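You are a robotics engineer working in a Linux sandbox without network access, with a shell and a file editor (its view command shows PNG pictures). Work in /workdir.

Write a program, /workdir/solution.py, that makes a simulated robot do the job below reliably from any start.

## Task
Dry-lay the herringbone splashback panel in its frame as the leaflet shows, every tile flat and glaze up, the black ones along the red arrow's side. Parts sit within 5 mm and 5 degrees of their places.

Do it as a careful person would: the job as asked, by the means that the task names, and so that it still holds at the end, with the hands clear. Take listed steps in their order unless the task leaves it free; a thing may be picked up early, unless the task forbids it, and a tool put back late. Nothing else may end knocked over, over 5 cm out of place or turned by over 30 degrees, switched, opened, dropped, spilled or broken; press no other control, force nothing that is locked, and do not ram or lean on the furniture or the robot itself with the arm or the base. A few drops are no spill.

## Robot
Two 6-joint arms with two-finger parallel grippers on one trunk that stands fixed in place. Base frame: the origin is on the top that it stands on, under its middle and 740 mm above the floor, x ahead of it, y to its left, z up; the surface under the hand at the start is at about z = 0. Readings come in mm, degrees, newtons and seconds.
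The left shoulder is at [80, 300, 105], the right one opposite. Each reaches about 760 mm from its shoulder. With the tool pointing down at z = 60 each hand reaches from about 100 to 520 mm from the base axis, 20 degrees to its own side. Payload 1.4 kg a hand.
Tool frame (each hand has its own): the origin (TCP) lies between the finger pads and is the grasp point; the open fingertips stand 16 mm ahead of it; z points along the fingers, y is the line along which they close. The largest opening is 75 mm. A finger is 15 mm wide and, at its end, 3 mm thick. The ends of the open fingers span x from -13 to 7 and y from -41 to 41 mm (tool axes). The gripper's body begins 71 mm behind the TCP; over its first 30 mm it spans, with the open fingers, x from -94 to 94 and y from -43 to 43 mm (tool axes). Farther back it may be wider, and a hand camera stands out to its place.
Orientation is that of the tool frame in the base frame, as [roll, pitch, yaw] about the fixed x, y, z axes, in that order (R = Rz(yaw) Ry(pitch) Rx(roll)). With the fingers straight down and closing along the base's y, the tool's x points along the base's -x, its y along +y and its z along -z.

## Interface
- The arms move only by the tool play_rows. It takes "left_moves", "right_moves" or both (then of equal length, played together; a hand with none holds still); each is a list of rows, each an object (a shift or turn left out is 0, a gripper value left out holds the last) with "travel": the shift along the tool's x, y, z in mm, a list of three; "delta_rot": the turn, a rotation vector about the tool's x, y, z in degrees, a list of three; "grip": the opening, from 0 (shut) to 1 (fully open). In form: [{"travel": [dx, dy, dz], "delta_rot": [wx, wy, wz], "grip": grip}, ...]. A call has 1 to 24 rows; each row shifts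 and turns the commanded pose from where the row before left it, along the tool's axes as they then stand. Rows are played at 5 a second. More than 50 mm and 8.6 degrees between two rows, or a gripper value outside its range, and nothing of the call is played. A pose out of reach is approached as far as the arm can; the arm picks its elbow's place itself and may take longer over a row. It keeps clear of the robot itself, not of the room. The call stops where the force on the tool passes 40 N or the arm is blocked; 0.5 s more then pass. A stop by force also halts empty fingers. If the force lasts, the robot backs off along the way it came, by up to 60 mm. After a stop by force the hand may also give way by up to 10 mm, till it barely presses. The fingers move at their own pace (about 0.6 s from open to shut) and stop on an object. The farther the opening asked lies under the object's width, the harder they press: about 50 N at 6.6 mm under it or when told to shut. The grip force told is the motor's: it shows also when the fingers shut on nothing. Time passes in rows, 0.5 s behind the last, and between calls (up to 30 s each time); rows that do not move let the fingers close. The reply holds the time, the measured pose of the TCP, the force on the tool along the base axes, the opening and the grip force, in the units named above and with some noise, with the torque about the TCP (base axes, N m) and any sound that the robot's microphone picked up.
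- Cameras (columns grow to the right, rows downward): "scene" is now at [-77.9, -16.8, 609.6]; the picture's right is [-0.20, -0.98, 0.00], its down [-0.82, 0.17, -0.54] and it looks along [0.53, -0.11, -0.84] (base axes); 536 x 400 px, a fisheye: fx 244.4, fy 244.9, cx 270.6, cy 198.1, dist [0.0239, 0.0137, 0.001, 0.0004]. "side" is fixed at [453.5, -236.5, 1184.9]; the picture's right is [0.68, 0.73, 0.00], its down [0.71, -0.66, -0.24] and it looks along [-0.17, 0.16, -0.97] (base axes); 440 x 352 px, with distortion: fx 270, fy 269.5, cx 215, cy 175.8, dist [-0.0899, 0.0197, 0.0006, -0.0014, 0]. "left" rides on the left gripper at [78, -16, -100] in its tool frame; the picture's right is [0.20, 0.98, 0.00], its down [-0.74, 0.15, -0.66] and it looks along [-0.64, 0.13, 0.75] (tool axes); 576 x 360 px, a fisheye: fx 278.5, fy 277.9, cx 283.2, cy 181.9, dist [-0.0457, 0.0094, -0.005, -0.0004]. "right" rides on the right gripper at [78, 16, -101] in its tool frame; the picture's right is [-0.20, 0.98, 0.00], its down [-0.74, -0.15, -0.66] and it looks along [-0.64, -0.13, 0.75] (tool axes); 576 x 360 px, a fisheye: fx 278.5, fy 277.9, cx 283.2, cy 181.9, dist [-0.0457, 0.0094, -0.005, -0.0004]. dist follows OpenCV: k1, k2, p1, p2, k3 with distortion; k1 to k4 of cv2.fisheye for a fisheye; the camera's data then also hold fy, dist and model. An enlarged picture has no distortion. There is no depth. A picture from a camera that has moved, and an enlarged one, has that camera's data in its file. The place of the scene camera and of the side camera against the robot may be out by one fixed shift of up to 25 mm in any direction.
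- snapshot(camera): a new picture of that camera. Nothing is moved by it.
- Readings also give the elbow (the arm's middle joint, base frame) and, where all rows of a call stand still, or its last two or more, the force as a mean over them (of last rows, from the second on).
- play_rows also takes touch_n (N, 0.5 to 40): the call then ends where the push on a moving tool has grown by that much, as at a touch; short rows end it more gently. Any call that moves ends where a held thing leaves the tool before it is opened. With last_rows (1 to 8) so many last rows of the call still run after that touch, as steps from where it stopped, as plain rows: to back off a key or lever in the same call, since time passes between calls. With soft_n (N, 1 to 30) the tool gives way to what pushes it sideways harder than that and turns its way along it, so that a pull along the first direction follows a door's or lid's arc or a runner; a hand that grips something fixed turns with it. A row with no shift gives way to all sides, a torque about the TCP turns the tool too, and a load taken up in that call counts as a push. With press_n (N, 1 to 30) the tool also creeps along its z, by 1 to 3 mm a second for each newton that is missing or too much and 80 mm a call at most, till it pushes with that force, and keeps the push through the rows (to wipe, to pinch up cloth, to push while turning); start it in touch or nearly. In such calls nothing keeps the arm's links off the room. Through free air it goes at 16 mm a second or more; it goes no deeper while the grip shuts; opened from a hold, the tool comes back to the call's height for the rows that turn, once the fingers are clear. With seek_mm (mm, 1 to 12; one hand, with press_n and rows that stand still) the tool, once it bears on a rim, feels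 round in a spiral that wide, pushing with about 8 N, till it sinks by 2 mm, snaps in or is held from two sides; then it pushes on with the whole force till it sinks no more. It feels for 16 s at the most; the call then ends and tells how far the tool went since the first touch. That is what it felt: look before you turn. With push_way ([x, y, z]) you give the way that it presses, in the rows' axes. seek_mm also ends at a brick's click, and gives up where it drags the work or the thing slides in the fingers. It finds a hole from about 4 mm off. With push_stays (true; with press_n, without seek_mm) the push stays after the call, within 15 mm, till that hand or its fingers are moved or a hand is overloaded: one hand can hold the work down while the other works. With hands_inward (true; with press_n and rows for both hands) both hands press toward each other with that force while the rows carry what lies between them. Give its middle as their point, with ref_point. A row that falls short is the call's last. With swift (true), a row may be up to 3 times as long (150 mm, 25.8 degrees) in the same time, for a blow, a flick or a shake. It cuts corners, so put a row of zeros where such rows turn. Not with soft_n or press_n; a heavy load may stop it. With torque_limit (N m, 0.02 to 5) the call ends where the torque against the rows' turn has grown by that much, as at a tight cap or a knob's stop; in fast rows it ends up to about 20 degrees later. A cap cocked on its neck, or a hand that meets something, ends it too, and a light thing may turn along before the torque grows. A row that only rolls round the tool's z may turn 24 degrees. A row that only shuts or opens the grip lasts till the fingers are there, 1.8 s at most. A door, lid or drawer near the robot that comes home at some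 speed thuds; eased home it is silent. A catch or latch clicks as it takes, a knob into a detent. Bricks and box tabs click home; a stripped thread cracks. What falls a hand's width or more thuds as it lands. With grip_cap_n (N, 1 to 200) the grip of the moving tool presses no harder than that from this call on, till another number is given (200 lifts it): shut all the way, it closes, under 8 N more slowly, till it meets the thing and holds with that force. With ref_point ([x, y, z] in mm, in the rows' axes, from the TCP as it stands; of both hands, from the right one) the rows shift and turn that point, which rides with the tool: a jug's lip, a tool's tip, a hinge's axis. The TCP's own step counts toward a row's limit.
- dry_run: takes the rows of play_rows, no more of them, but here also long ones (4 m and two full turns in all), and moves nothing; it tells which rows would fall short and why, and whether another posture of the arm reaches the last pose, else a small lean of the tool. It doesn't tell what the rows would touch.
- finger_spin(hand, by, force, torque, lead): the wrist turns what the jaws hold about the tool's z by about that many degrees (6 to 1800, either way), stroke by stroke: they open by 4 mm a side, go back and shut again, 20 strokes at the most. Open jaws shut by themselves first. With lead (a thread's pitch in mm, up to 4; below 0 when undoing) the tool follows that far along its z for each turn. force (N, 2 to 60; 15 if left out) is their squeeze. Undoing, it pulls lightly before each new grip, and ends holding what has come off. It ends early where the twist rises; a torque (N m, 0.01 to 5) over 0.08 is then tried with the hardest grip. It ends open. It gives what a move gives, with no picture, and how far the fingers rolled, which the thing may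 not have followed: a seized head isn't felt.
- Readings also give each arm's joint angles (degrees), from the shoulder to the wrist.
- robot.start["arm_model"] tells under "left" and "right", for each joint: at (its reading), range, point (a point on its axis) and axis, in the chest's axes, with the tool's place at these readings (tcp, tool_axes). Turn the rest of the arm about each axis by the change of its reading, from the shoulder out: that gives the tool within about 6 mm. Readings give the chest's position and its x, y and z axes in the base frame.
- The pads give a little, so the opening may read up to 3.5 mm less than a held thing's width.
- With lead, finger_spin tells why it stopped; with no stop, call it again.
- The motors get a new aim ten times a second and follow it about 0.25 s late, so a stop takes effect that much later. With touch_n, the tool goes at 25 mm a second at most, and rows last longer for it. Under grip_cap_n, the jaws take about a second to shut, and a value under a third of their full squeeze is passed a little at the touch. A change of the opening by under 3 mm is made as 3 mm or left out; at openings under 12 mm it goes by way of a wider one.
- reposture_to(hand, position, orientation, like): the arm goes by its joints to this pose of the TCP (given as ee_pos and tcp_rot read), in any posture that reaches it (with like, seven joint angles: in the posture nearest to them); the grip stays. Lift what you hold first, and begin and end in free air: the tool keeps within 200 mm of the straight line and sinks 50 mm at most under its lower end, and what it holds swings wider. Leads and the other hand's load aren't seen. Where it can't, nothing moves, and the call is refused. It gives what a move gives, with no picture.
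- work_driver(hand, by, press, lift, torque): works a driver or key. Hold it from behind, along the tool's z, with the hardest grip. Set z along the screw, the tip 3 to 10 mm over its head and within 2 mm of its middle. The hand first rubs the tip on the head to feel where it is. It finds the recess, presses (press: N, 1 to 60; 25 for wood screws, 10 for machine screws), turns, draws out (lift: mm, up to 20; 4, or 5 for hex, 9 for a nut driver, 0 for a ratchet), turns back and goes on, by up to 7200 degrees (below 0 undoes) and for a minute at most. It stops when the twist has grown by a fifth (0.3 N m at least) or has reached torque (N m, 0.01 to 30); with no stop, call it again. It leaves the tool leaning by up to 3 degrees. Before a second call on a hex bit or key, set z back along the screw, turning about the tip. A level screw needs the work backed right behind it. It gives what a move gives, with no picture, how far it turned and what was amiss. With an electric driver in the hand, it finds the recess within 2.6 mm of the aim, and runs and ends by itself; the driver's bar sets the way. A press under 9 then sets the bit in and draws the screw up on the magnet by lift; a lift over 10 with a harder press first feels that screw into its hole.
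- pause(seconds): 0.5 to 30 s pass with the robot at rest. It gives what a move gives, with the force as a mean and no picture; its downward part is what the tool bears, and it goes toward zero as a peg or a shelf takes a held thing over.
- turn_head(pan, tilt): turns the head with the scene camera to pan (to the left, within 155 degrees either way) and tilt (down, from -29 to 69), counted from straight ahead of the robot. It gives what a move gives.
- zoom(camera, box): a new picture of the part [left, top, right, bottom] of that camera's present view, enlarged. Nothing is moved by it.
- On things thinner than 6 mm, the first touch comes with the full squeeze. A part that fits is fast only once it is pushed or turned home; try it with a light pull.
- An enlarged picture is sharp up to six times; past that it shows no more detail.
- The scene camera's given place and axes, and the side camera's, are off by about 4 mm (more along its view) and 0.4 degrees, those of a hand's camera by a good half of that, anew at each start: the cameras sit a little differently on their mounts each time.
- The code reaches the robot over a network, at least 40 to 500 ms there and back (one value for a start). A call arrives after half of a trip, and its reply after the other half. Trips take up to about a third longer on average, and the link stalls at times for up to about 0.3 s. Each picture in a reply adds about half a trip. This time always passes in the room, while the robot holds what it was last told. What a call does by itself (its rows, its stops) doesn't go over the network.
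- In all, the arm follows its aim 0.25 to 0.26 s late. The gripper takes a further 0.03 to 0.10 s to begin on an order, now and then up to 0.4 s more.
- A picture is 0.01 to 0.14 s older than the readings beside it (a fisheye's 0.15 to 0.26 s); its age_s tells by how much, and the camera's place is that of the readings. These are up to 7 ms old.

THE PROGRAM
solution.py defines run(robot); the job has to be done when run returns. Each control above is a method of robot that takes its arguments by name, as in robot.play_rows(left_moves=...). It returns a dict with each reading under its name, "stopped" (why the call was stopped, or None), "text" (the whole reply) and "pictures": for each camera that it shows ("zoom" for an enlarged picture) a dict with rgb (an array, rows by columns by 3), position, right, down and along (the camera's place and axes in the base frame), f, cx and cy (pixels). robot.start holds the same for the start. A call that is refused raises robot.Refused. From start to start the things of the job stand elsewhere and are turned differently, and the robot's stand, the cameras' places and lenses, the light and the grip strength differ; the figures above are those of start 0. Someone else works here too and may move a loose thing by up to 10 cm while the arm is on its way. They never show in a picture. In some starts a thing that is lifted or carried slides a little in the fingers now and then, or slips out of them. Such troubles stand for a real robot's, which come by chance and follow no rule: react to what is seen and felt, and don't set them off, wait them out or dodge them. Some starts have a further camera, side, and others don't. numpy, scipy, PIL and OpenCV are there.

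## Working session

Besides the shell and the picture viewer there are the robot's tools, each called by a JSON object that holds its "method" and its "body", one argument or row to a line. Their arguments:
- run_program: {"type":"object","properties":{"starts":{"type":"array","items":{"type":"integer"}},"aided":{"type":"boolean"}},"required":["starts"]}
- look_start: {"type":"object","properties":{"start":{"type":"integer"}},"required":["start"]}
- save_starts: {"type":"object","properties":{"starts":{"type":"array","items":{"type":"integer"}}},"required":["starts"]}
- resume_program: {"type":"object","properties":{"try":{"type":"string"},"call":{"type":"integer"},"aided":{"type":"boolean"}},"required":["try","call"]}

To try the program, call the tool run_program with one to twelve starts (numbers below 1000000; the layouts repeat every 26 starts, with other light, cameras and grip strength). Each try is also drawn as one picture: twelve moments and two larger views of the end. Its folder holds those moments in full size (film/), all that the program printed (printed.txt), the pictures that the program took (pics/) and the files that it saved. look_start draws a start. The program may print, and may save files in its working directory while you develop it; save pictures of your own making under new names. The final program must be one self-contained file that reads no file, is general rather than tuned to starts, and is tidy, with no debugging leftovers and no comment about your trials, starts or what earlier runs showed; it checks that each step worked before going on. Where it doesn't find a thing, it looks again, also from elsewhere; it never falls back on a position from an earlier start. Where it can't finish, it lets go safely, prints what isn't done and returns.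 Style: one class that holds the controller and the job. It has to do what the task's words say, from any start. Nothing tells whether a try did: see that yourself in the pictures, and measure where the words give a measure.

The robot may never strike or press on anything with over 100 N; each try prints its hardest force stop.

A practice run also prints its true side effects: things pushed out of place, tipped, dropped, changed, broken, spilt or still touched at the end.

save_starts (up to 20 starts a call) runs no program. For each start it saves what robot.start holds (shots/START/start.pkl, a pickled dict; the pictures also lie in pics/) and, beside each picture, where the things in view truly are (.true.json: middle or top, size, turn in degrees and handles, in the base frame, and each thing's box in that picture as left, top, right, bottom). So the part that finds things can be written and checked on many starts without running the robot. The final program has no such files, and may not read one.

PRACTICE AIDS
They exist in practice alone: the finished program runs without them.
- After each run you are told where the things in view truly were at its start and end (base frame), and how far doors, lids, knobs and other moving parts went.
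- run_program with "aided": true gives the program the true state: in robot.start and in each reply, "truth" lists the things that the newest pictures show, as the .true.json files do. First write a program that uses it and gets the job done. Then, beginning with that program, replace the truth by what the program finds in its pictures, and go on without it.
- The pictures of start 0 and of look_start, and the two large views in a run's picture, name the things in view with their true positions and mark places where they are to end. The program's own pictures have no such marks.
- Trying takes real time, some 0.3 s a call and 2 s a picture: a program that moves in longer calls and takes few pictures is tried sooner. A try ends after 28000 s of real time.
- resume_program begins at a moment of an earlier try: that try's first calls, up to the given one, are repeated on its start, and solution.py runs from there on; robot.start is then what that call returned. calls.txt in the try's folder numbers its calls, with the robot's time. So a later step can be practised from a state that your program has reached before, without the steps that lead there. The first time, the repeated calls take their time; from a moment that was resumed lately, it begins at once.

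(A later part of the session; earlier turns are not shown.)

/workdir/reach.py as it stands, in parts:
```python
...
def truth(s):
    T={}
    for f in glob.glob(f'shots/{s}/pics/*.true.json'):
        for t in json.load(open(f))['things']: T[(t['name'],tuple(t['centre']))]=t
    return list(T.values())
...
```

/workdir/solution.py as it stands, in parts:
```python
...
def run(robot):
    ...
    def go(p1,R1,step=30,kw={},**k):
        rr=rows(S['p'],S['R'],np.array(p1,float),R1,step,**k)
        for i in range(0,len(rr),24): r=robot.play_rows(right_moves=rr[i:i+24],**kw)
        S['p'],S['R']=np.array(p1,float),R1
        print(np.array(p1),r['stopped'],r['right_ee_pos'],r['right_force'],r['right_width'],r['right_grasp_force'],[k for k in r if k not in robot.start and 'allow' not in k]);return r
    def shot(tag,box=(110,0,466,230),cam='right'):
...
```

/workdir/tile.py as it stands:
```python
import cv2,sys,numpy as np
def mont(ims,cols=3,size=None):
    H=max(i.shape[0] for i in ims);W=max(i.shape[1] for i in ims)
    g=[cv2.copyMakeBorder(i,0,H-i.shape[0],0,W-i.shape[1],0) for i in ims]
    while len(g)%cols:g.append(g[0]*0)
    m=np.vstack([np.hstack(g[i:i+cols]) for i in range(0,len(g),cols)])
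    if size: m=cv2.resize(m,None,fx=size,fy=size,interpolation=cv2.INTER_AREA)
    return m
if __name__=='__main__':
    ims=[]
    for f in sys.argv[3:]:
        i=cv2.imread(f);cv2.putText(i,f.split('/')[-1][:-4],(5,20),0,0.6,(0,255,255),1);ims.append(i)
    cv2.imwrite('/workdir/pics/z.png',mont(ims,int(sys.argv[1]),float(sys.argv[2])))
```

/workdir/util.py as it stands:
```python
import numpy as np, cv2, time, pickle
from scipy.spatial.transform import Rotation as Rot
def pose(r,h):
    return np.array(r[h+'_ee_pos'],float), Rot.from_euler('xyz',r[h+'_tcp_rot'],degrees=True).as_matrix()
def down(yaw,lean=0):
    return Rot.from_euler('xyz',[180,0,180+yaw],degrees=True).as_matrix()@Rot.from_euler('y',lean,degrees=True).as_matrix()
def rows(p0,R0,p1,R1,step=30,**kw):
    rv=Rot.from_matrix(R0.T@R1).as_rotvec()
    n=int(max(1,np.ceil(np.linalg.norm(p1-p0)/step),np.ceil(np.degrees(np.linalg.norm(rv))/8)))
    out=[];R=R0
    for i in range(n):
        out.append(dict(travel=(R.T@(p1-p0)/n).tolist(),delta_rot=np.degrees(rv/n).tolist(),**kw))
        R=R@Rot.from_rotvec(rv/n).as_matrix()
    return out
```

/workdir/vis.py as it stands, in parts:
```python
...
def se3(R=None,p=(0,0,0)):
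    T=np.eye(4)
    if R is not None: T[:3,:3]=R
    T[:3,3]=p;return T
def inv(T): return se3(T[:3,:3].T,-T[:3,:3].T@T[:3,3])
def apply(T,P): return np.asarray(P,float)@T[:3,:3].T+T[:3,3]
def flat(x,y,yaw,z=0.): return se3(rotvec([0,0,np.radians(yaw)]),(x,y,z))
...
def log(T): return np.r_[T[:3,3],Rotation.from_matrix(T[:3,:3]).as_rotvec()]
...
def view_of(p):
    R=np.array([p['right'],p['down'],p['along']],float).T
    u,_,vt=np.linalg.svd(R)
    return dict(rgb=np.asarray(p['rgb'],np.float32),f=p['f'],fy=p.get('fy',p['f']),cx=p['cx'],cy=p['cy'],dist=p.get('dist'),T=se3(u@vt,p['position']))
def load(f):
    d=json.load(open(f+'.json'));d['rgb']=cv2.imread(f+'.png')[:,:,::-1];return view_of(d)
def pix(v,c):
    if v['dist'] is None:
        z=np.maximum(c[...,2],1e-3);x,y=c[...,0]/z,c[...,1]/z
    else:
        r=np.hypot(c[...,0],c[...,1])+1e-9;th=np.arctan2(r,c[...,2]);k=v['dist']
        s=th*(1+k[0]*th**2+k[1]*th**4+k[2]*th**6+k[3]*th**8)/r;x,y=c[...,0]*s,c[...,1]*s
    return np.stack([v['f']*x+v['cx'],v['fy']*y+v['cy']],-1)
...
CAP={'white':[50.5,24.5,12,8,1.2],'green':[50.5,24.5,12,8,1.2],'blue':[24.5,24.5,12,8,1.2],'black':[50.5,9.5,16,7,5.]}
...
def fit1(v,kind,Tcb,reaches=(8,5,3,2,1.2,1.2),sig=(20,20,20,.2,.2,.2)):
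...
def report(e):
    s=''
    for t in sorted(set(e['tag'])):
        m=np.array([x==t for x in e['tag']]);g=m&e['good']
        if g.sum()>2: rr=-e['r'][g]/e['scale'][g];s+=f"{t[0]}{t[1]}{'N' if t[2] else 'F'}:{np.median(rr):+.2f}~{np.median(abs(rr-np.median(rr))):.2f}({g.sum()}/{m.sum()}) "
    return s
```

View /workdir/pics/z.png

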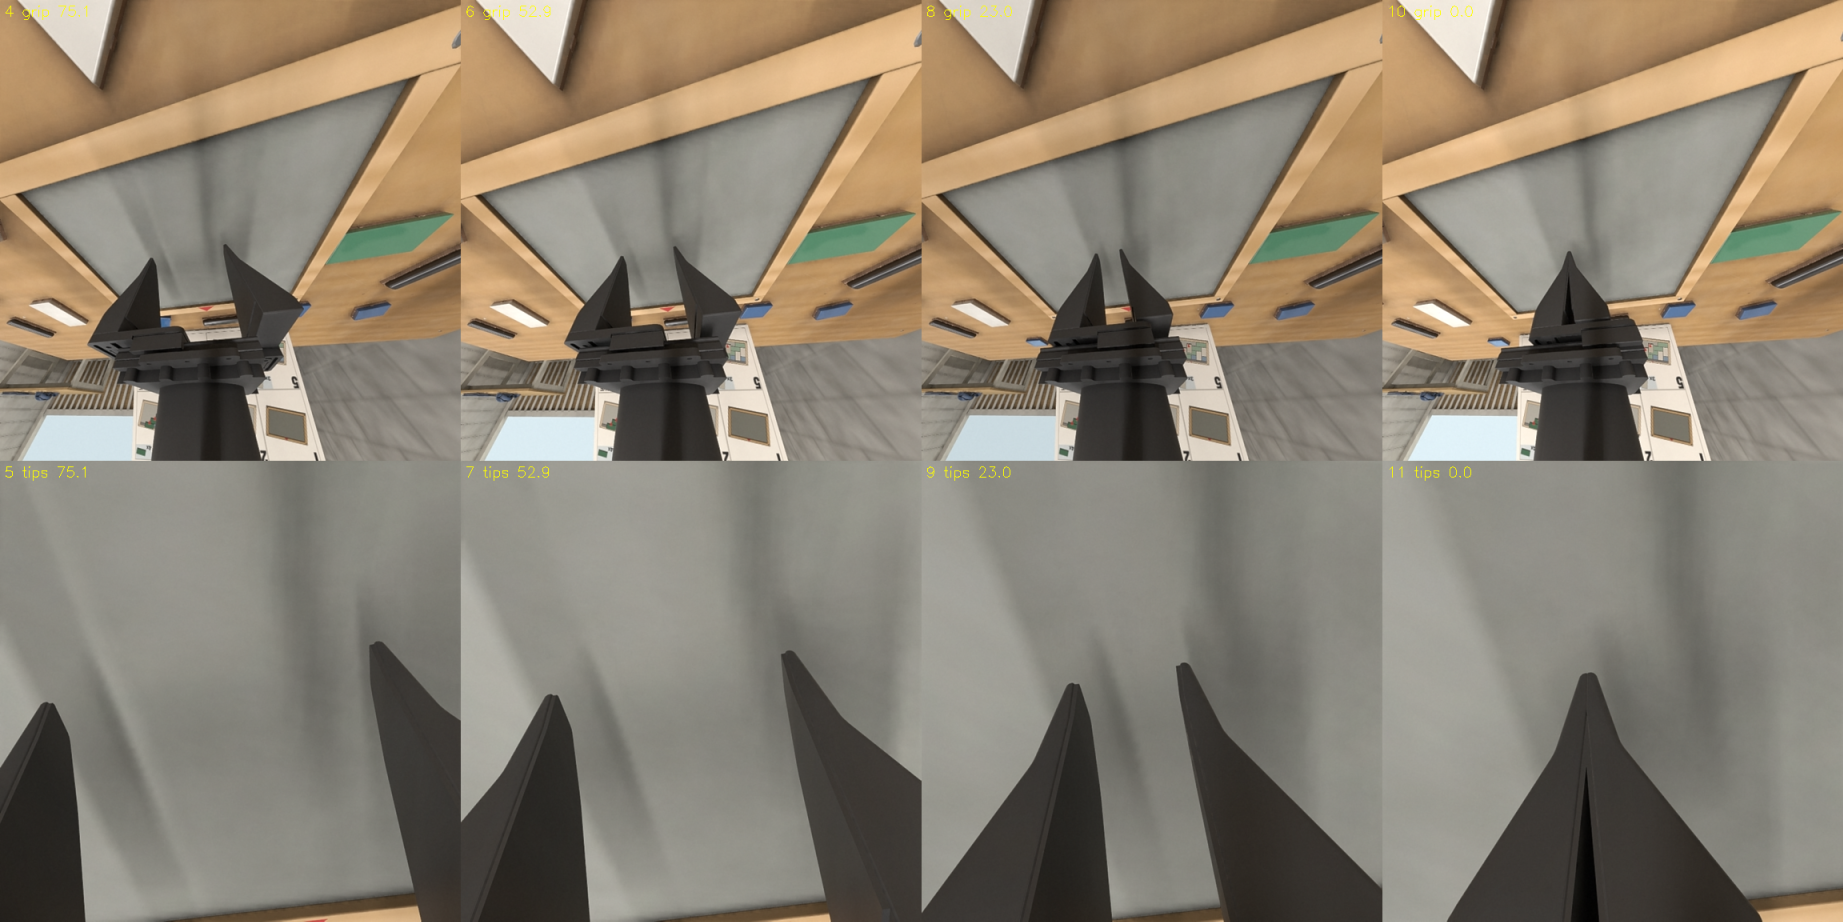

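View /workdir/start0/pics/000_scene.png

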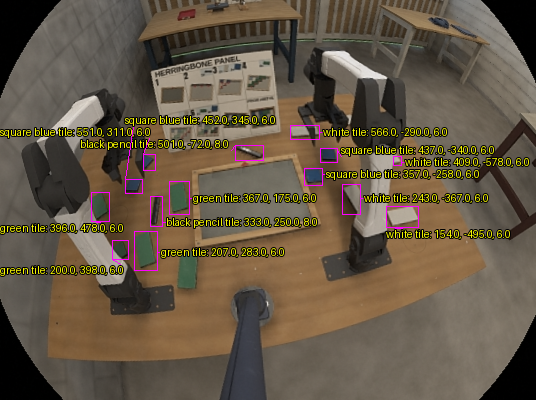

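```bash
cd /workdir && sed -i "s/^CAP=.*/CAP={'white':[50.58,24.65,12,11.6,0.6],'green':[50.58,24.65,12,5.4,0.6],'blue':[24.65,24.65,12,5.4,0.6],'black':[50.5,10.85,16,6.9,6.4]}/; s/^FR=.*/FR=dict(hx=115.54,hy=156.41,board=9.8,top=15.8,w=19.47,r=-0.43)/" vis.py && cat > t3.py <<'E'
from vis import *
import pickle
from util import pose
L=pickle.load(open('runs/011_start18/data.pkl','rb'))
rays=[]
for i in (5,7,9,11):
    t,r,p=L[i];v=view_of(p);P,R=pose(r,'right');Tt=se3(R,P);M=inv(Tt)@v['T']
    g=v['rgb'].max(-1);m=(g<95).astype('u1');n,lab=cv2.connectedComponents(m)
    print(i,r['right_width'],M[:3,3],v['f'])
    for k in range(1,n):
        ys,xs=np.nonzero(lab==k)
        if len(ys)<3000: continue
        y0=ys.min();x0=xs[ys<=y0+3].mean()
        d=M[:3,:3]@[(x0-v['cx'])/v['f'],(y0-.5-v['cy'])/v['f'],1]
        print('   tip px',x0,y0,'width at +6',np.ptp(xs[ys==y0+6]),[ (z,(M[:3,3]+d*(z-M[2,3])/d[2])[:2]) for z in (10,13,16)])
F=flat(320,-50,0)
for i in (4,16,17,18,19,20):
    t,r,p=L[i];v=view_of(p);P,R=pose(r,'right');Tt=se3(R,P);M=inv(Tt)@v['T']
    Tcb,e=fit1(v,'frame',inv(v['T'])@F,reaches=(10,8,5,3,2,1.2,1.2))
    T=F@inv(Tcb)@inv(M);print(t,P,T[:3,3],np.degrees(log(inv(Tt)@T)[3:]),'tip',apply(T,[0,0,16]),report(e))
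E
python3 t3.py
```

```text
5 75.1 [  78.74   16.89 -101.29] 711.0
   tip px 473.0 225 width at +6 21 [(10, array([12.5 , 39.76])), (13, array([10.71, 40.37])), (16, array([ 8.93, 40.99]))]
   tip px 59.18181818181818 302 width at +6 20 [(10, array([ 12.07, -36.86])), (13, array([ 10.27, -38.31])), (16, array([  8.48, -39.76]))]
7 52.9 [  78.4    16.44 -101.29] 711.0
   tip px 410.7073170731707 237 width at +6 19 [(10, array([12.  , 28.68])), (13, array([10.21, 29.01])), (16, array([ 8.42, 29.34]))]
   tip px 113.11320754716981 292 width at +6 19 [(10, array([ 11.7 , -26.46])), (13, array([  9.91, -27.62])), (16, array([  8.11, -28.77]))]
9 23.0 [  78.52   16.52 -101.02] 711.0
   tip px 328.30555555555554 252 width at +6 18 [(10, array([12.21, 14.14])), (13, array([10.42, 14.07])), (16, array([ 8.63, 14.01]))]
11 0.0 [  78.68   16.71 -101.18] 711.0
   tip px 257.8524590163934 265 width at +6 22 [(10, array([12.14,  1.34])), (13, array([10.35,  0.92])), (16, array([8.55, 0.51]))]
grip [288.9 -59.   59.7] [292.71 -55.96  56.54] [ 0.4  -2.46  0.23] tip [293.34 -56.12  40.55] in0N:+0.16~0.08(54/101) in1N:+0.08~0.04(74/74) in2N:+0.10~0.04(101/101) in3N:+0.07~0.04(61/74) out0F:+0.14~0.07(58/114) out1F:+0.05~0.10(81/81) out2F:+0.09~0.03(97/97) out3F:+0.06~0.09(61/80) 
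over [332.  -98.8  58.5] [336.7  -96.7   56.05] [ 0.45 -2.15  0.39] tip [337.33 -96.66  40.06] in0N:-0.01~0.02(64/96) in3N:-0.01~0.03(52/52) out0F:-0.01~0.02(69/106) out3F:+0.01~0.04(52/52) 
released [330.7 -99.7  36.8] [335.92 -98.48  34.16] [ 0.48 -2.18  0.46] tip [336.5  -98.59  18.17] in0N:-0.00~0.02(51/90) in3N:-0.01~0.04(36/48) out0F:-0.01~0.03(54/99) out3F:+0.00~0.03(34/48) 
push [ 400.6 -100.2   32.1] [404.91 -98.97  29.68] [ 0.51 -2.12  0.29] tip [405.53 -99.12  13.69] in0N:-0.01~0.01(67/80) in3N:+0.00~0.02(24/24) out0F:-0.01~0.02(71/89) out3F:-0.01~0.03(24/24) 
pushed [430.2 -99.5  33.2] [432.93 -96.9   30.42] [ 0.57 -1.88  0.12] tip [432.65 -97.25  14.43] in0N:-0.02~0.03(72/76) in3N:+0.02~0.02(16/16) out0F:-0.00~0.03(77/85) out3F:-0.01~0.04(15/15) 
end [417.7 -99.8  66.8] [421.8  -97.42  64.  ] [ 0.54 -2.05  0.32] tip [422.15 -97.55  48.01] in0N:-0.00~0.03(83/85) in3N:-0.01~0.03(28/28) out0F:-0.01~0.02(89/94) out3F:-0.01~0.02(28/28) 
```

```bash
cd /workdir && cat util.py vis.py > solution.py && cat >> solution.py <<'E'
def run(robot):
    r=robot.start
    S={h:list(pose(r,h)) for h in ('left','right')};L=[]
    def go(p1,R1,step=30,h='right',kw={},**k):
        rr=rows(S[h][0],S[h][1],np.array(p1,float),R1,step,**k)
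        for i in range(0,len(rr),24): r=robot.play_rows(**{h+'_moves':rr[i:i+24]},**kw)
        S[h]=[np.array(p1,float),R1]
        odd=[k for k in r if k not in robot.start and 'allow' not in k and 'mean' not in k]
        if odd or r['stopped']: print('!!',r['stopped'],odd);S[h]=list(pose(r,h))
        return r
    def shot(tag,box=(110,0,466,230),cam='right'):
        r=robot.pause(seconds=0.5);r.pop('truth',None)
        z=robot.zoom(camera=cam,box=list(box));L.append((tag,r,z['pictures']['zoom']));return r,view_of(z['pictures']['zoom'])
    F=flat(320,-50,0)
    def true(tag):
        r,v=shot(tag,(60,0,516,300));P,R=pose(r,'right');Tt=se3(R,P);M=inv(Tt)@v['T']
        Tcb,e=fit1(v,'frame',inv(v['T'])@F,reaches=(10,8,5,3,2,1.2,1.2))
        T=F@inv(Tcb)@inv(M);print(tag,P,T[:3,3],'z axis',T[:3,2]*100,r['right_force'],e['good'].sum());return T
    # side view
    go([300,-60,70],down(0),grip=0.3)
    go([300,110,60],down(-90,-40),h='left')
    r=robot.pause(seconds=0.5);c=robot.snapshot(camera='left')['pictures']['left'];v=view_of(c)
    u=pix(v,apply(inv(v['T']),[300,-60,85]));print(u)
    shot('side',[u[0]-50,u[1]-50,u[0]+50,u[1]+50],'left')
    shot('side',[u[0]-130,u[1]-130,u[0]+130,u[1]+130],'left')
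    go([300,300,100],down(0),h='left')
    for lean in (0,20,40,-20,-35):
        go([340,-90,50],down(0,lean),grip=0.6)
        go([340,-90,32],down(0,lean),5);true(f'{lean} above')
        go([340,-90,20],down(0,lean),2);true(f'{lean} touch')
        go([340,-90,12],down(0,lean),2);true(f'{lean} press')
        go([340,-90,50],down(0,lean),10)
    for z in (25,23,21):
        go([412,-379,60],down(0),grip=0.9);go([412,-379,32],down(0),5)
        for i in range(5):
            r=robot.pause(seconds=0.5);e=np.array([412,-380.5,z])-pose(r,'right')[0];go(S['right'][0]+0.7*e,down(0),3)
        r,v=shot('at');print('at',z,r['right_ee_pos'])
        r=go(S['right'][0],down(0),grip=0);print(r['right_width'],r['right_grasp_force'])
        p=S['right'][0].copy();go(p+[0,0,30],down(0),10);r,v=shot('lifted');print(r['right_width'],r['right_grasp_force'])
        go(p+[0,0,2],down(0),5);go(p+[0,0,2],down(0),grip=0.9)
    go([412,-379,60],down(0))
    pickle.dump(L,open('data.pkl','wb'))
E
```

```text
(no output)
```

{"method": "run_program", "body": {
  "starts": [18],
  "aided": true
}}

```text
start 18: the program ran to its end; ended at 154 s after 125 calls; force stops 0; side effects: none; picture: runs/012_start18/film.png
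truly, at the start (base frame, mm): black pencil tile middle [519.0, -15.0, 8.0], turned -88.0 degrees; black pencil tile middle [464.0, -520.0, 8.0], turned 9.0 degrees; black pencil tile middle [406.0, 297.0, 8.0], turned -34.0 degrees; square blue tile middle [604.0, -365.0, 6.0], turned -91.0 degrees; white tile middle [417.0, -379.0, 6.0], turned 0.0 degrees; white tile middle [190.0, -275.0, 6.0], turned -45.0 degrees; square blue tile middle [494.0, -168.0, 6.0], turned -110.0 degrees; green tile middle [359.0, 493.0, 6.0], turned -131.0 degrees; green tile middle [341.0, 182.0, 6.0], turned 91.0 degrees; green tile middle [172.0, 437.0, 6.0], turned -94.0 degrees; green tile middle [260.0, 315.0, 6.0], turned 109.0 degrees; white tile middle [307.0, -508.0, 6.0], turned 52.0 degrees; white tile middle [158.0, -421.0, 6.0], turned 21.0 degrees; white tile middle [117.0, -65.0, 6.0], turned 125.0 degrees; square blue tile middle [545.0, 305.0, 6.0], turned -159.0 degrees; square blue tile middle [507.0, 136.0, 6.0], turned -92.0 degrees
truly, at the end (base frame, mm): black pencil tile middle [519.0, -15.0, 8.0], turned -88.0 degrees; black pencil tile middle [464.0, -520.0, 8.0], turned 9.0 degrees; black pencil tile middle [406.0, 297.0, 8.0], turned -34.0 degrees; square blue tile middle [604.0, -365.0, 6.0], turned -91.0 degrees; white tile middle [418.0, -381.0, 6.0], turned 1.0 degrees; white tile middle [190.0, -275.0, 6.0], turned -45.0 degrees; square blue tile middle [494.0, -168.0, 6.0], turned -110.0 degrees; green tile middle [359.0, 493.0, 6.0], turned -131.0 degrees; green tile middle [341.0, 182.0, 6.0], turned 91.0 degrees; green tile middle [172.0, 437.0, 6.0], turned -94.0 degrees; green tile middle [260.0, 315.0, 6.0], turned 109.0 degrees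; white tile middle [307.0, -508.0, 6.0], turned 52.0 degrees; white tile middle [158.0, -421.0, 6.0], turned 21.0 degrees; white tile middle [117.0, -65.0, 6.0], turned 125.0 degrees; square blue tile middle [545.0, 305.0, 6.0], turned -159.0 degrees; square blue tile middle [507.0, 136.0, 6.0], turned -92.0 degrees
[256.16 223.93]
0 above [339.2 -90.2  32.8] [343.21 -87.68  30.2 ] z axis [  4.12  -0.54 -99.91] [0.4, 0.1, 1.5] 330
0 touch [339.9 -90.   26. ] [344.59 -88.05  23.79] z axis [  4.24  -0.51 -99.91] [0.3, -0.6, 3.0] 315
0 press [339.7 -89.6  25.5] [344.74 -88.13  23.58] z axis [  4.2    0.09 -99.91] [1.6, 1.0, 7.6] 315
20 above [340.7 -90.5  35.2] [344.86 -88.69  28.11] z axis [-29.52  -1.37 -95.53] [-0.7, -0.4, 1.0] 484
20 touch [340.6 -89.4  30.2] [344.26 -87.46  24.25] z axis [-30.38  -0.06 -95.27] [4.4, 2.0, 4.4] 324
20 press [340.5 -89.2  29.6] [340.68 -92.27  22.87] z axis [-29.34   3.03 -95.55] [4.1, 1.4, 8.2] 398
!! None ['right hand out of reach, approached as far as the arm can']
!! None ['right hand out of reach, approached as far as the arm can']
40 above [338.5 -91.2  48.5] [342.78 -90.08  41.15] z axis [-32.48  -1.09 -94.57] [0.1, 0.3, -0.1] 589
!! None ['right hand out of reach, approached as far as the arm can']
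40 touch [331.9 -92.5  31.8] [335.11 -91.41  23.14] z axis [-40.2    0.3  -91.57] [-1.4, -0.7, 1.0] 566
40 press [332.4 -92.2  32. ] [335.25 -88.21  26.19] z axis [-46.02   5.85 -88.59] [3.6, 1.6, 9.4] 395
!! None ['right hand out of reach, approached as far as the arm can']
-20 above [331.2 -92.4  25.3] [336.03 -90.12  26.73] z axis [ 34.01  -2.39 -94.01] [1.0, 1.4, 7.7] 332
-20 touch [331.  -92.3  24.6] [335.65 -90.06  26.55] z axis [ 34.89  -1.56 -93.7 ] [-0.7, -0.4, 14.2] 333
-20 press [331.1 -92.   24.1] [336.14 -89.93  26.64] z axis [ 35.59  -0.99 -93.45] [-3.0, -2.5, 18.7] 333
-35 above [331.3 -92.1  23.2] [321.56 -79.99  28.1 ] z axis [ 57.25  -1.87 -81.97] [-1.8, -0.3, 7.5] 297
-35 touch [331.4 -92.2  22.5] [ 307.5  -104.45   19.27] z axis [ 62.68   8.33 -77.47] [-6.1, -3.2, 13.8] 255
-35 press [331.3 -92.   22.1] [ 309.   -103.79   19.65] z axis [ 63.13   8.28 -77.11] [-8.3, -3.8, 19.5] 256
at 25 [412.6, -380.4, 24.7]
50.5 52.6
50.5 53.1
at 23 [412.0, -380.2, 22.8]
50.5 53.4
50.5 53.1
at 21 [411.6, -380.4, 20.4]
50.8 53.2
50.8 53.4
```

```bash
cd /workdir && python3 -c "
import pickle,numpy as np,cv2
from tile import mont
L=pickle.load(open('runs/012_start18/data.pkl','rb'))
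ims=[]
for i in (0,1,3,17,18,22):
    t,r,p=L[i]; im=np.array(p['rgb'])[:,:,::-1].copy(); cv2.putText(im,f'{i} {t} {r[\"right_width\"]}',(5,20),0,0.6,(0,255,255),1); ims.append(im)
cv2.imwrite('pics/z.png',mont(ims,3,1.0))
"
cat > t3.py <<'E'
from vis import *
import pickle
from util import pose
L=pickle.load(open('runs/012_start18/data.pkl','rb'))
for i in range(17,23):
    t,r,p=L[i];v=view_of(p);P,R=pose(r,'right');Tt=se3(R,P);M=inv(Tt)@v['T']
    if t=='at': T0=inv(v['T'])@flat(413,-381,0,3)
    else: T0=last
    Tcb,e=fit1(v,'white',T0,reaches=(10,8,5,3,2,1.2,1.2));last=Tcb
    B=M@Tcb;print(t,P,'tile top centre in tool',apply(B,[0,0,12]),'normal',B[:3,2]*57.3,'x',B[:3,0]*57.3,report(e))
E
python3 t3.py
```

```text
at [ 412.6 -380.4   24.7] tile top centre in tool [ 0.53  2.29 10.5 ] normal [  0.68  -2.58 -57.24] x [-57.29  -0.43  -0.66] white0F:+0.05~0.04(15/15) white1F:-0.01~0.18(32/32) white2N:+0.07~0.05(15/15) white3F:-0.04~0.09(32/32) 
lifted [ 413.6 -380.4   50.2] tile top centre in tool [1.75 0.36 9.93] normal [  1.63  -2.88 -57.2 ] x [-57.28  -0.15  -1.62] white0F:+0.06~0.01(15/15) white1F:-0.29~0.42(32/32) white2N:+0.04~0.02(14/15) white3F:-0.13~0.19(31/32) 
at [ 412.  -380.2   22.8] tile top centre in tool [0.43 0.29 8.5 ] normal [  0.64  -2.62 -57.24] x [-57.3   -0.12  -0.64] white0F:+0.01~0.03(15/15) white1F:-0.03~0.14(32/32) white2N:-0.00~0.07(15/15) white3F:+0.01~0.05(32/32) 
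lifted [ 413.2 -379.8   46.7] tile top centre in tool [2.27 0.4  7.44] normal [  1.56  -2.93 -57.2 ] x [-57.28   0.01  -1.56] white0F:+0.05~0.09(15/15) white1F:-0.14~0.39(32/32) white2N:+0.03~0.02(13/15) white3F:-0.01~0.10(32/32) 
at [ 411.6 -380.4   20.4] tile top centre in tool [-0.24  0.31  5.99] normal [  1.07  -2.54 -57.23] x [-57.29  -0.34  -1.05] white0F:+0.03~0.05(15/15) white1F:-0.02~0.14(32/32) white2N:+0.05~0.06(15/15) white3F:-0.00~0.06(32/32) 
lifted [ 412.2 -379.7   45.6] tile top centre in tool [0.68 0.62 5.46] normal [  1.89  -2.9  -57.2 ] x [-57.27  -0.08  -1.89] white0F:+0.05~0.02(15/15) white1F:-0.33~0.44(32/32) white2N:+0.02~0.02(14/15) white3F:-0.07~0.12(31/32) 
```

View /workdir/pics/z.png

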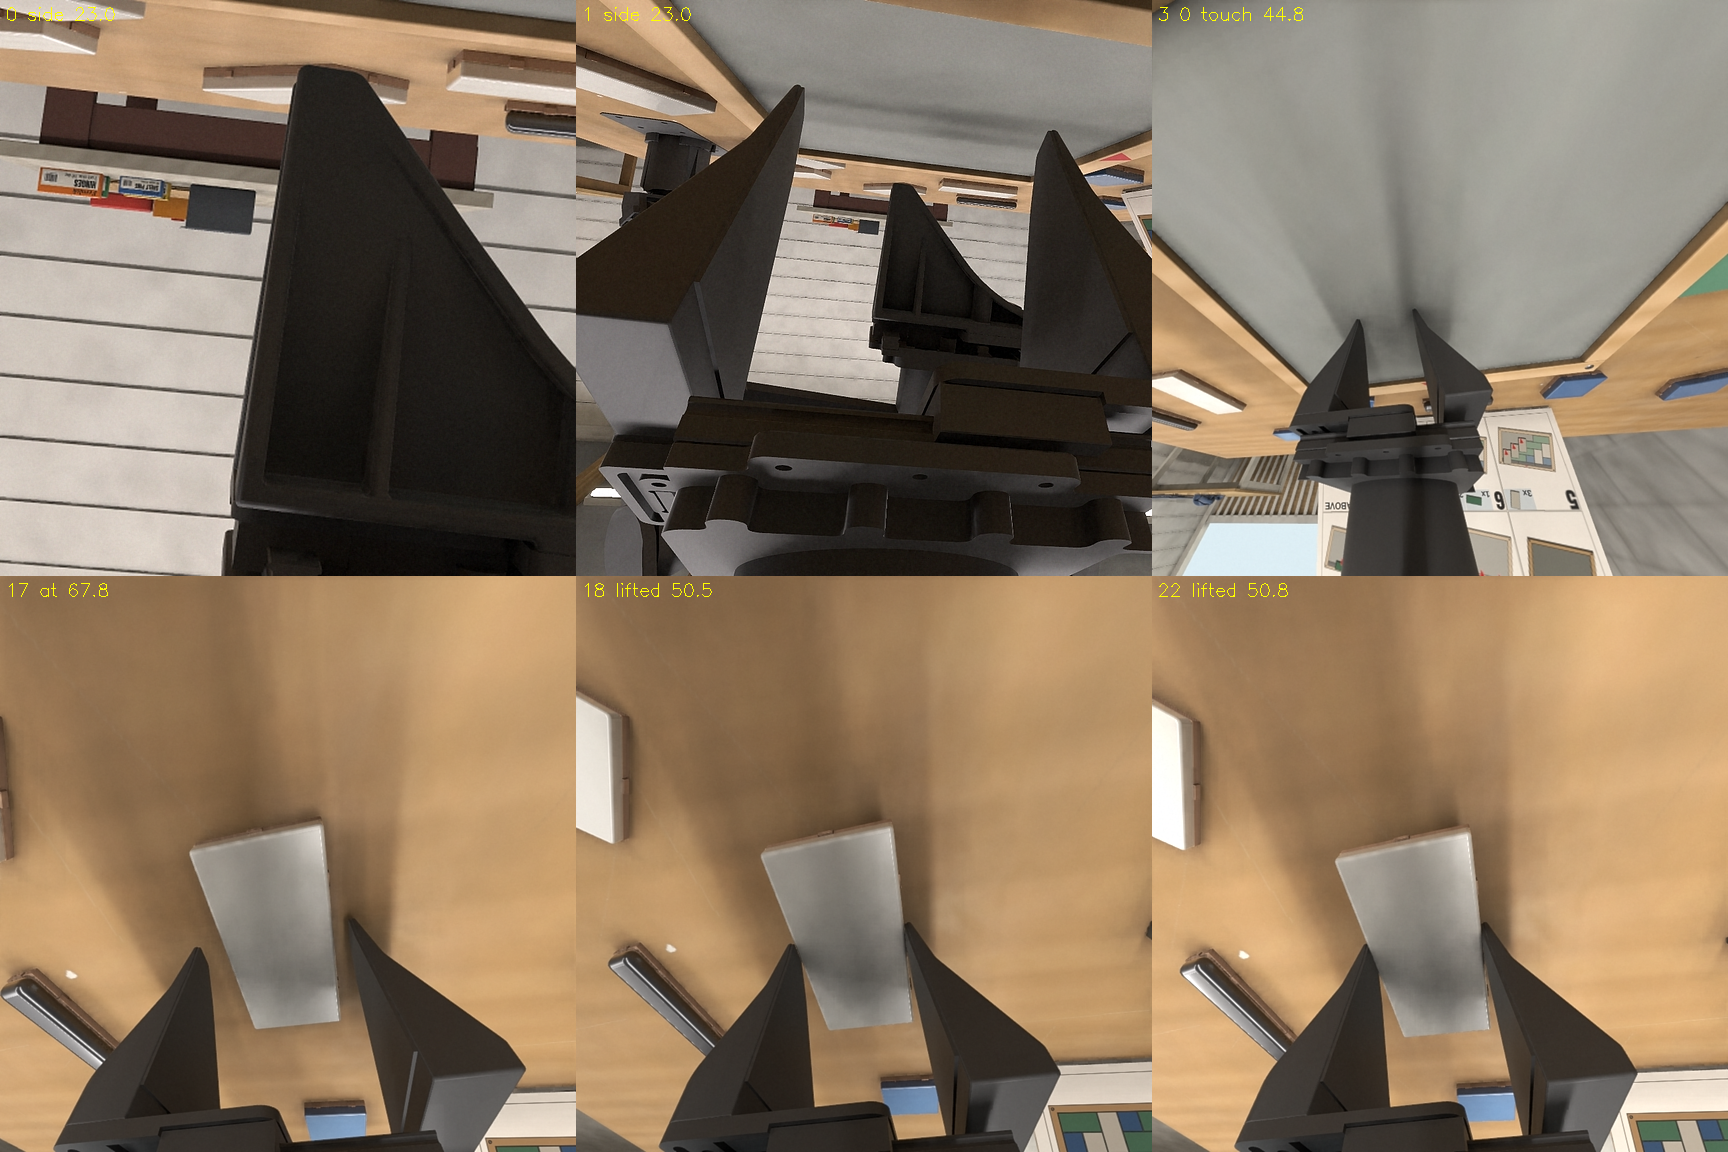

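```bash
cd /workdir
cat > t4.py <<'E'
from vis import *
from reach import truth
import collections
from tile import mont
S=collections.defaultdict(list);ims=[]
for s in range(26):
    tr=truth(s)
    for cam in ('scene','left','right'):
        v=load(f'shots/{s}/pics/000_{cam}');L=np.log(v['rgb']+12);u=L[...,0]-L[...,1];w=L[...,2]-L[...,1];b=L[...,1]
        m=(u-w>0.4)&(u>0.1)&(b>3.8)
        wood=np.array([np.median(u[m]),np.median(w[m]),np.median(b[m])]);S[cam,'wood'].append(wood)
        if cam!='scene': continue
        J=json.load(open(f'shots/{s}/pics/000_scene.true.json'))['things']
        for t in J:
            k=[k for k in CAP if k in t['name']][0];bx=[v for kk,v in t.items() if 'box' in kk][0]
            x,y=int(round((bx[0]+bx[2])/2)),int(round((bx[1]+bx[3])/2))
            S[cam,k].append(np.array([u[y,x],w[y,x],b[y,x]])-wood)
    ims.append(cv2.imread(f'shots/{s}/pics/000_scene.png')[20:380,30:510])
for k,a in S.items(): print(k,len(a),np.percentile(a,[0,10,50,90,100],axis=0).T.round(2).tolist())
cv2.imwrite('pics/z.png',mont(ims[:24],6,0.66))
E
python3 t4.py
```

```text
Traceback (most recent call last):
  File "/workdir/t4.py", line 15, in <module>
    k=[k for k in CAP if k in t['name']][0];bx=[v for kk,v in t.items() if 'box' in kk][0]
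                                               ~~~~~~~~~~~~~~~~~~~~~~~~~~~~~~~~~~~~~~~~^^^
IndexError: list index out of range
```

```bash
cd /workdir && head -c 700 shots/3/pics/000_scene.true.json
```

```text
{"time_s": 0.0, "things": [{"name": "black pencil tile", "centre": [541.0, -231.0, 8.0], "size": [103.0, 21.0, 16.0], "yaw": -84.0, "tilt": 0, "foot_top_z": [0.0, 16.0], "box": [200, 196, 225, 214]}, {"name": "black pencil tile", "centre": [581.0, -556.0, 8.0], "size": [103.0, 21.0, 16.0], "yaw": 73.0, "tilt": 0, "foot_top_z": [0.0, 16.0]}, {"name": "black pencil tile", "centre": [397.0, 187.0, 8.0], "size": [103.0, 21.0, 16.0], "yaw": -16.0, "tilt": 0, "foot_top_z": [0.0, 16.0], "box": [109, 269, 125, 303]}, {"name": "square blue tile", "centre": [533.0, -335.0, 6.0], "size": [51.0, 51.0, 12.0], "yaw": -7.0, "tilt": 0, "foot_top_z": [0.0, 12.0], "box": [233, 188, 247, 202]}, {"name": "white
```

```bash
cd /workdir && sed -i "s/            k=\[k for k in CAP if k in t\['name'\]\]\[0\];bx=.*/            if 'box' not in t: continue\n            k=[k for k in CAP if k in t['name']][0];bx=t['box']/; s/x,y=int(round((bx\[0\]+bx\[2\])\/2)),int(round((bx\[1\]+bx\[3\])\/2))/x,y=(bx[0]+bx[2])\/\/2,(bx[1]+bx[3])\/\/2/" t4.py && python3 t4.py
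```

```text
('scene', 'wood') 26 [[0.19, 0.22, 0.24, 0.28, 0.29], [-0.41, -0.39, -0.35, -0.31, -0.29], [4.71, 4.76, 4.86, 5.02, 5.07]]
('scene', 'black') 71 [[-0.22, -0.21, -0.17, -0.07, 0.06], [0.01, 0.18, 0.28, 0.33, 0.35], [-1.36, -0.99, -0.61, -0.31, 0.17]]
('scene', 'blue') 90 [[-0.64, -0.6, -0.53, -0.38, -0.24], [0.35, 0.52, 0.62, 0.66, 0.68], [-0.62, -0.36, -0.27, 0.0, 0.63]]
('scene', 'white') 120 [[-0.29, -0.23, -0.2, -0.18, -0.15], [0.25, 0.27, 0.28, 0.3, 0.39], [0.04, 0.39, 0.48, 0.57, 0.73]]
('scene', 'green') 95 [[-0.62, -0.59, -0.56, -0.49, -0.15], [0.01, 0.09, 0.11, 0.14, 0.24], [-1.08, -0.15, -0.07, -0.0, 0.38]]
('left', 'wood') 26 [[0.2, 0.23, 0.24, 0.28, 0.3], [-0.41, -0.38, -0.36, -0.31, -0.28], [4.65, 4.73, 4.82, 5.03, 5.07]]
('right', 'wood') 26 [[0.19, 0.2, 0.23, 0.26, 0.27], [-0.39, -0.37, -0.35, -0.3, -0.28], [4.74, 4.79, 4.89, 5.02, 5.08]]
```

View /workdir/pics/z.png

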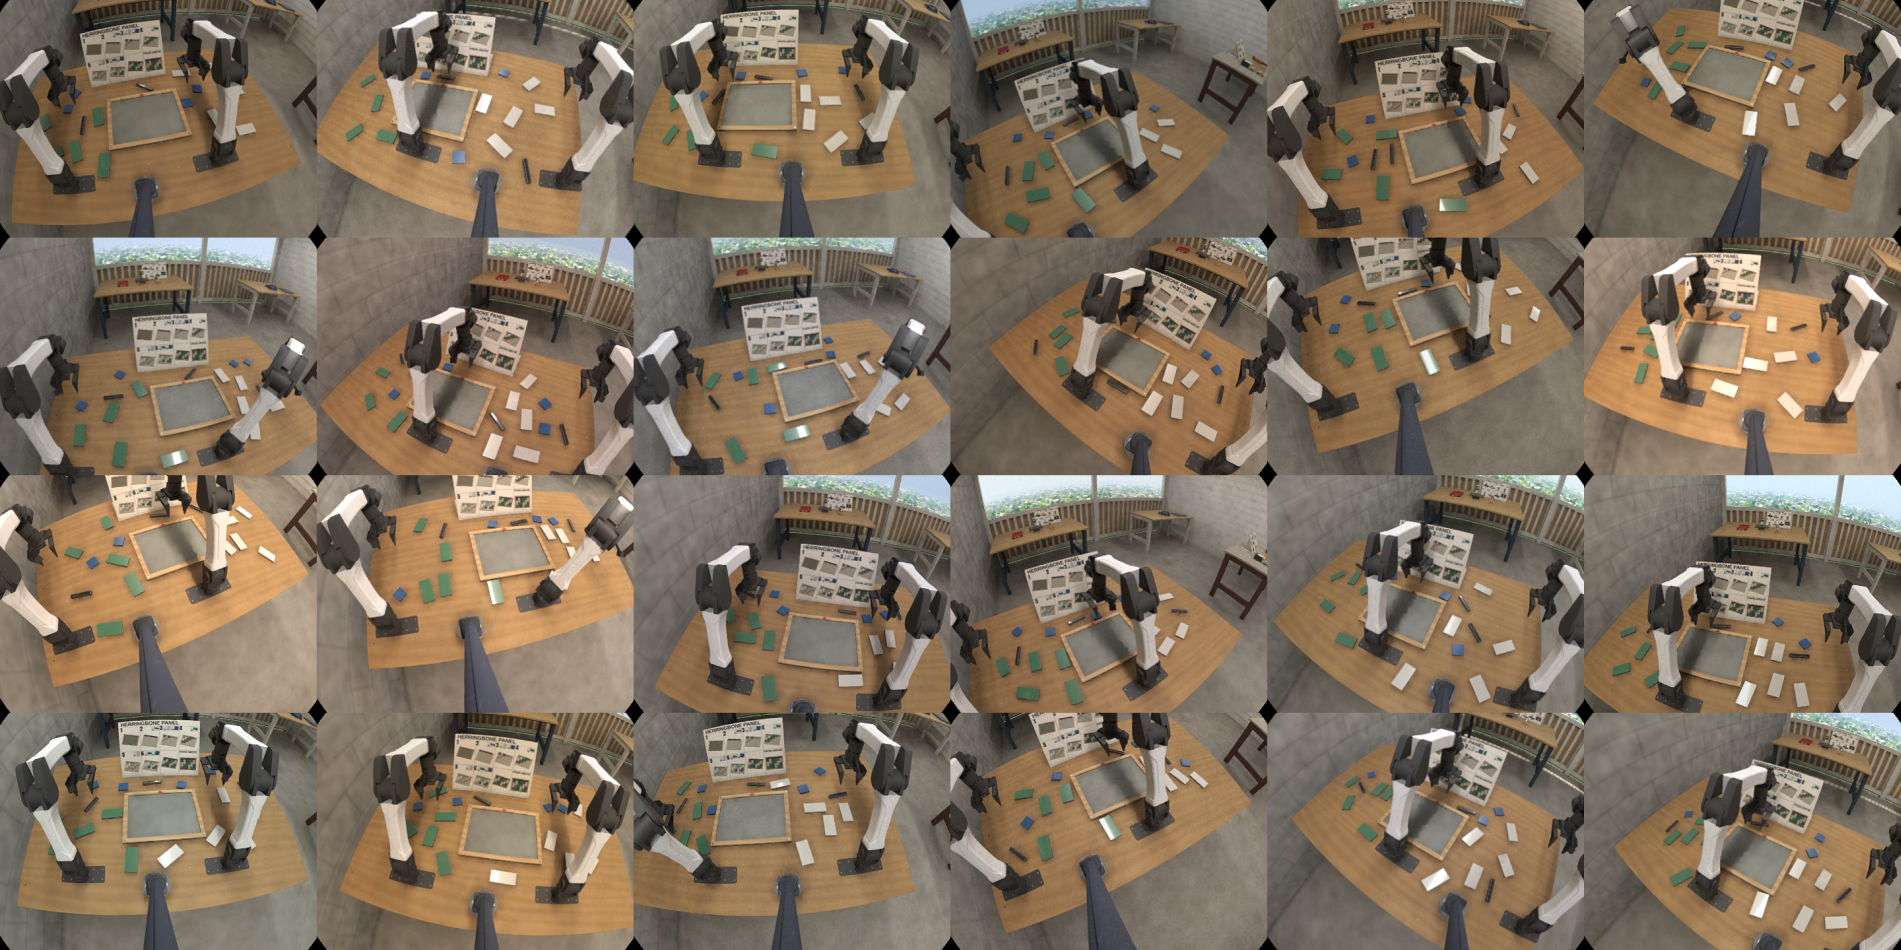

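```bash
cd /workdir && cat > t5.py <<'E'
from vis import *
import pickle
from util import pose
from tile import mont
L=pickle.load(open('runs/011_start18/data.pkl','rb'))
FINGER=np.array([[8,-0.5,16],[8,3.5,16],[-9,-0.5,16],[-9,3.5,16],[9,-0.5,2],[9,7,2],[-17,-0.5,2],[-17,7,2]],float)
ROOT=np.array([[9,-0.5,2],[9,7,2],[-17,-0.5,2],[-17,7,2],[10,-0.5,-52],[10,29,-45],[-60,-0.5,-52],[-60,29,-45],[8,29,-62],[-60,29,-62]],float)
BODY=np.array([[x,y,z] for x in (5,-94) for y in (-52,52) for z in (-55,-90)],float)
ims=[]
for i in (4,6,8,10):
    t,r,p=L[i];v=view_of(p);P,R=pose(r,'right');M=inv(se3(R,P))@v['T'];M[:3,3]+=[-3,-0.9,2.7]
    im=cv2.resize(v['rgb'][:,:,::-1].astype('u1'),None,fx=2,fy=2);im=(255*(im/255)**0.6).astype('u1');w=r['right_width']
    for part in [(X+[0,w/2,0])*[1,s,1] for X in (FINGER,ROOT) for s in (1,-1)]+[BODY]:
        u=pix(v,apply(inv(M),part))*2+0.5
        cv2.polylines(im,[cv2.convexHull(u.round().astype('i4'))],True,(0,255,255),1)
    ims.append(im[520:1050,120:900])
cv2.imwrite('pics/z.png',mont(ims,2))
E
python3 t5.py
```

```text
(no output)
```

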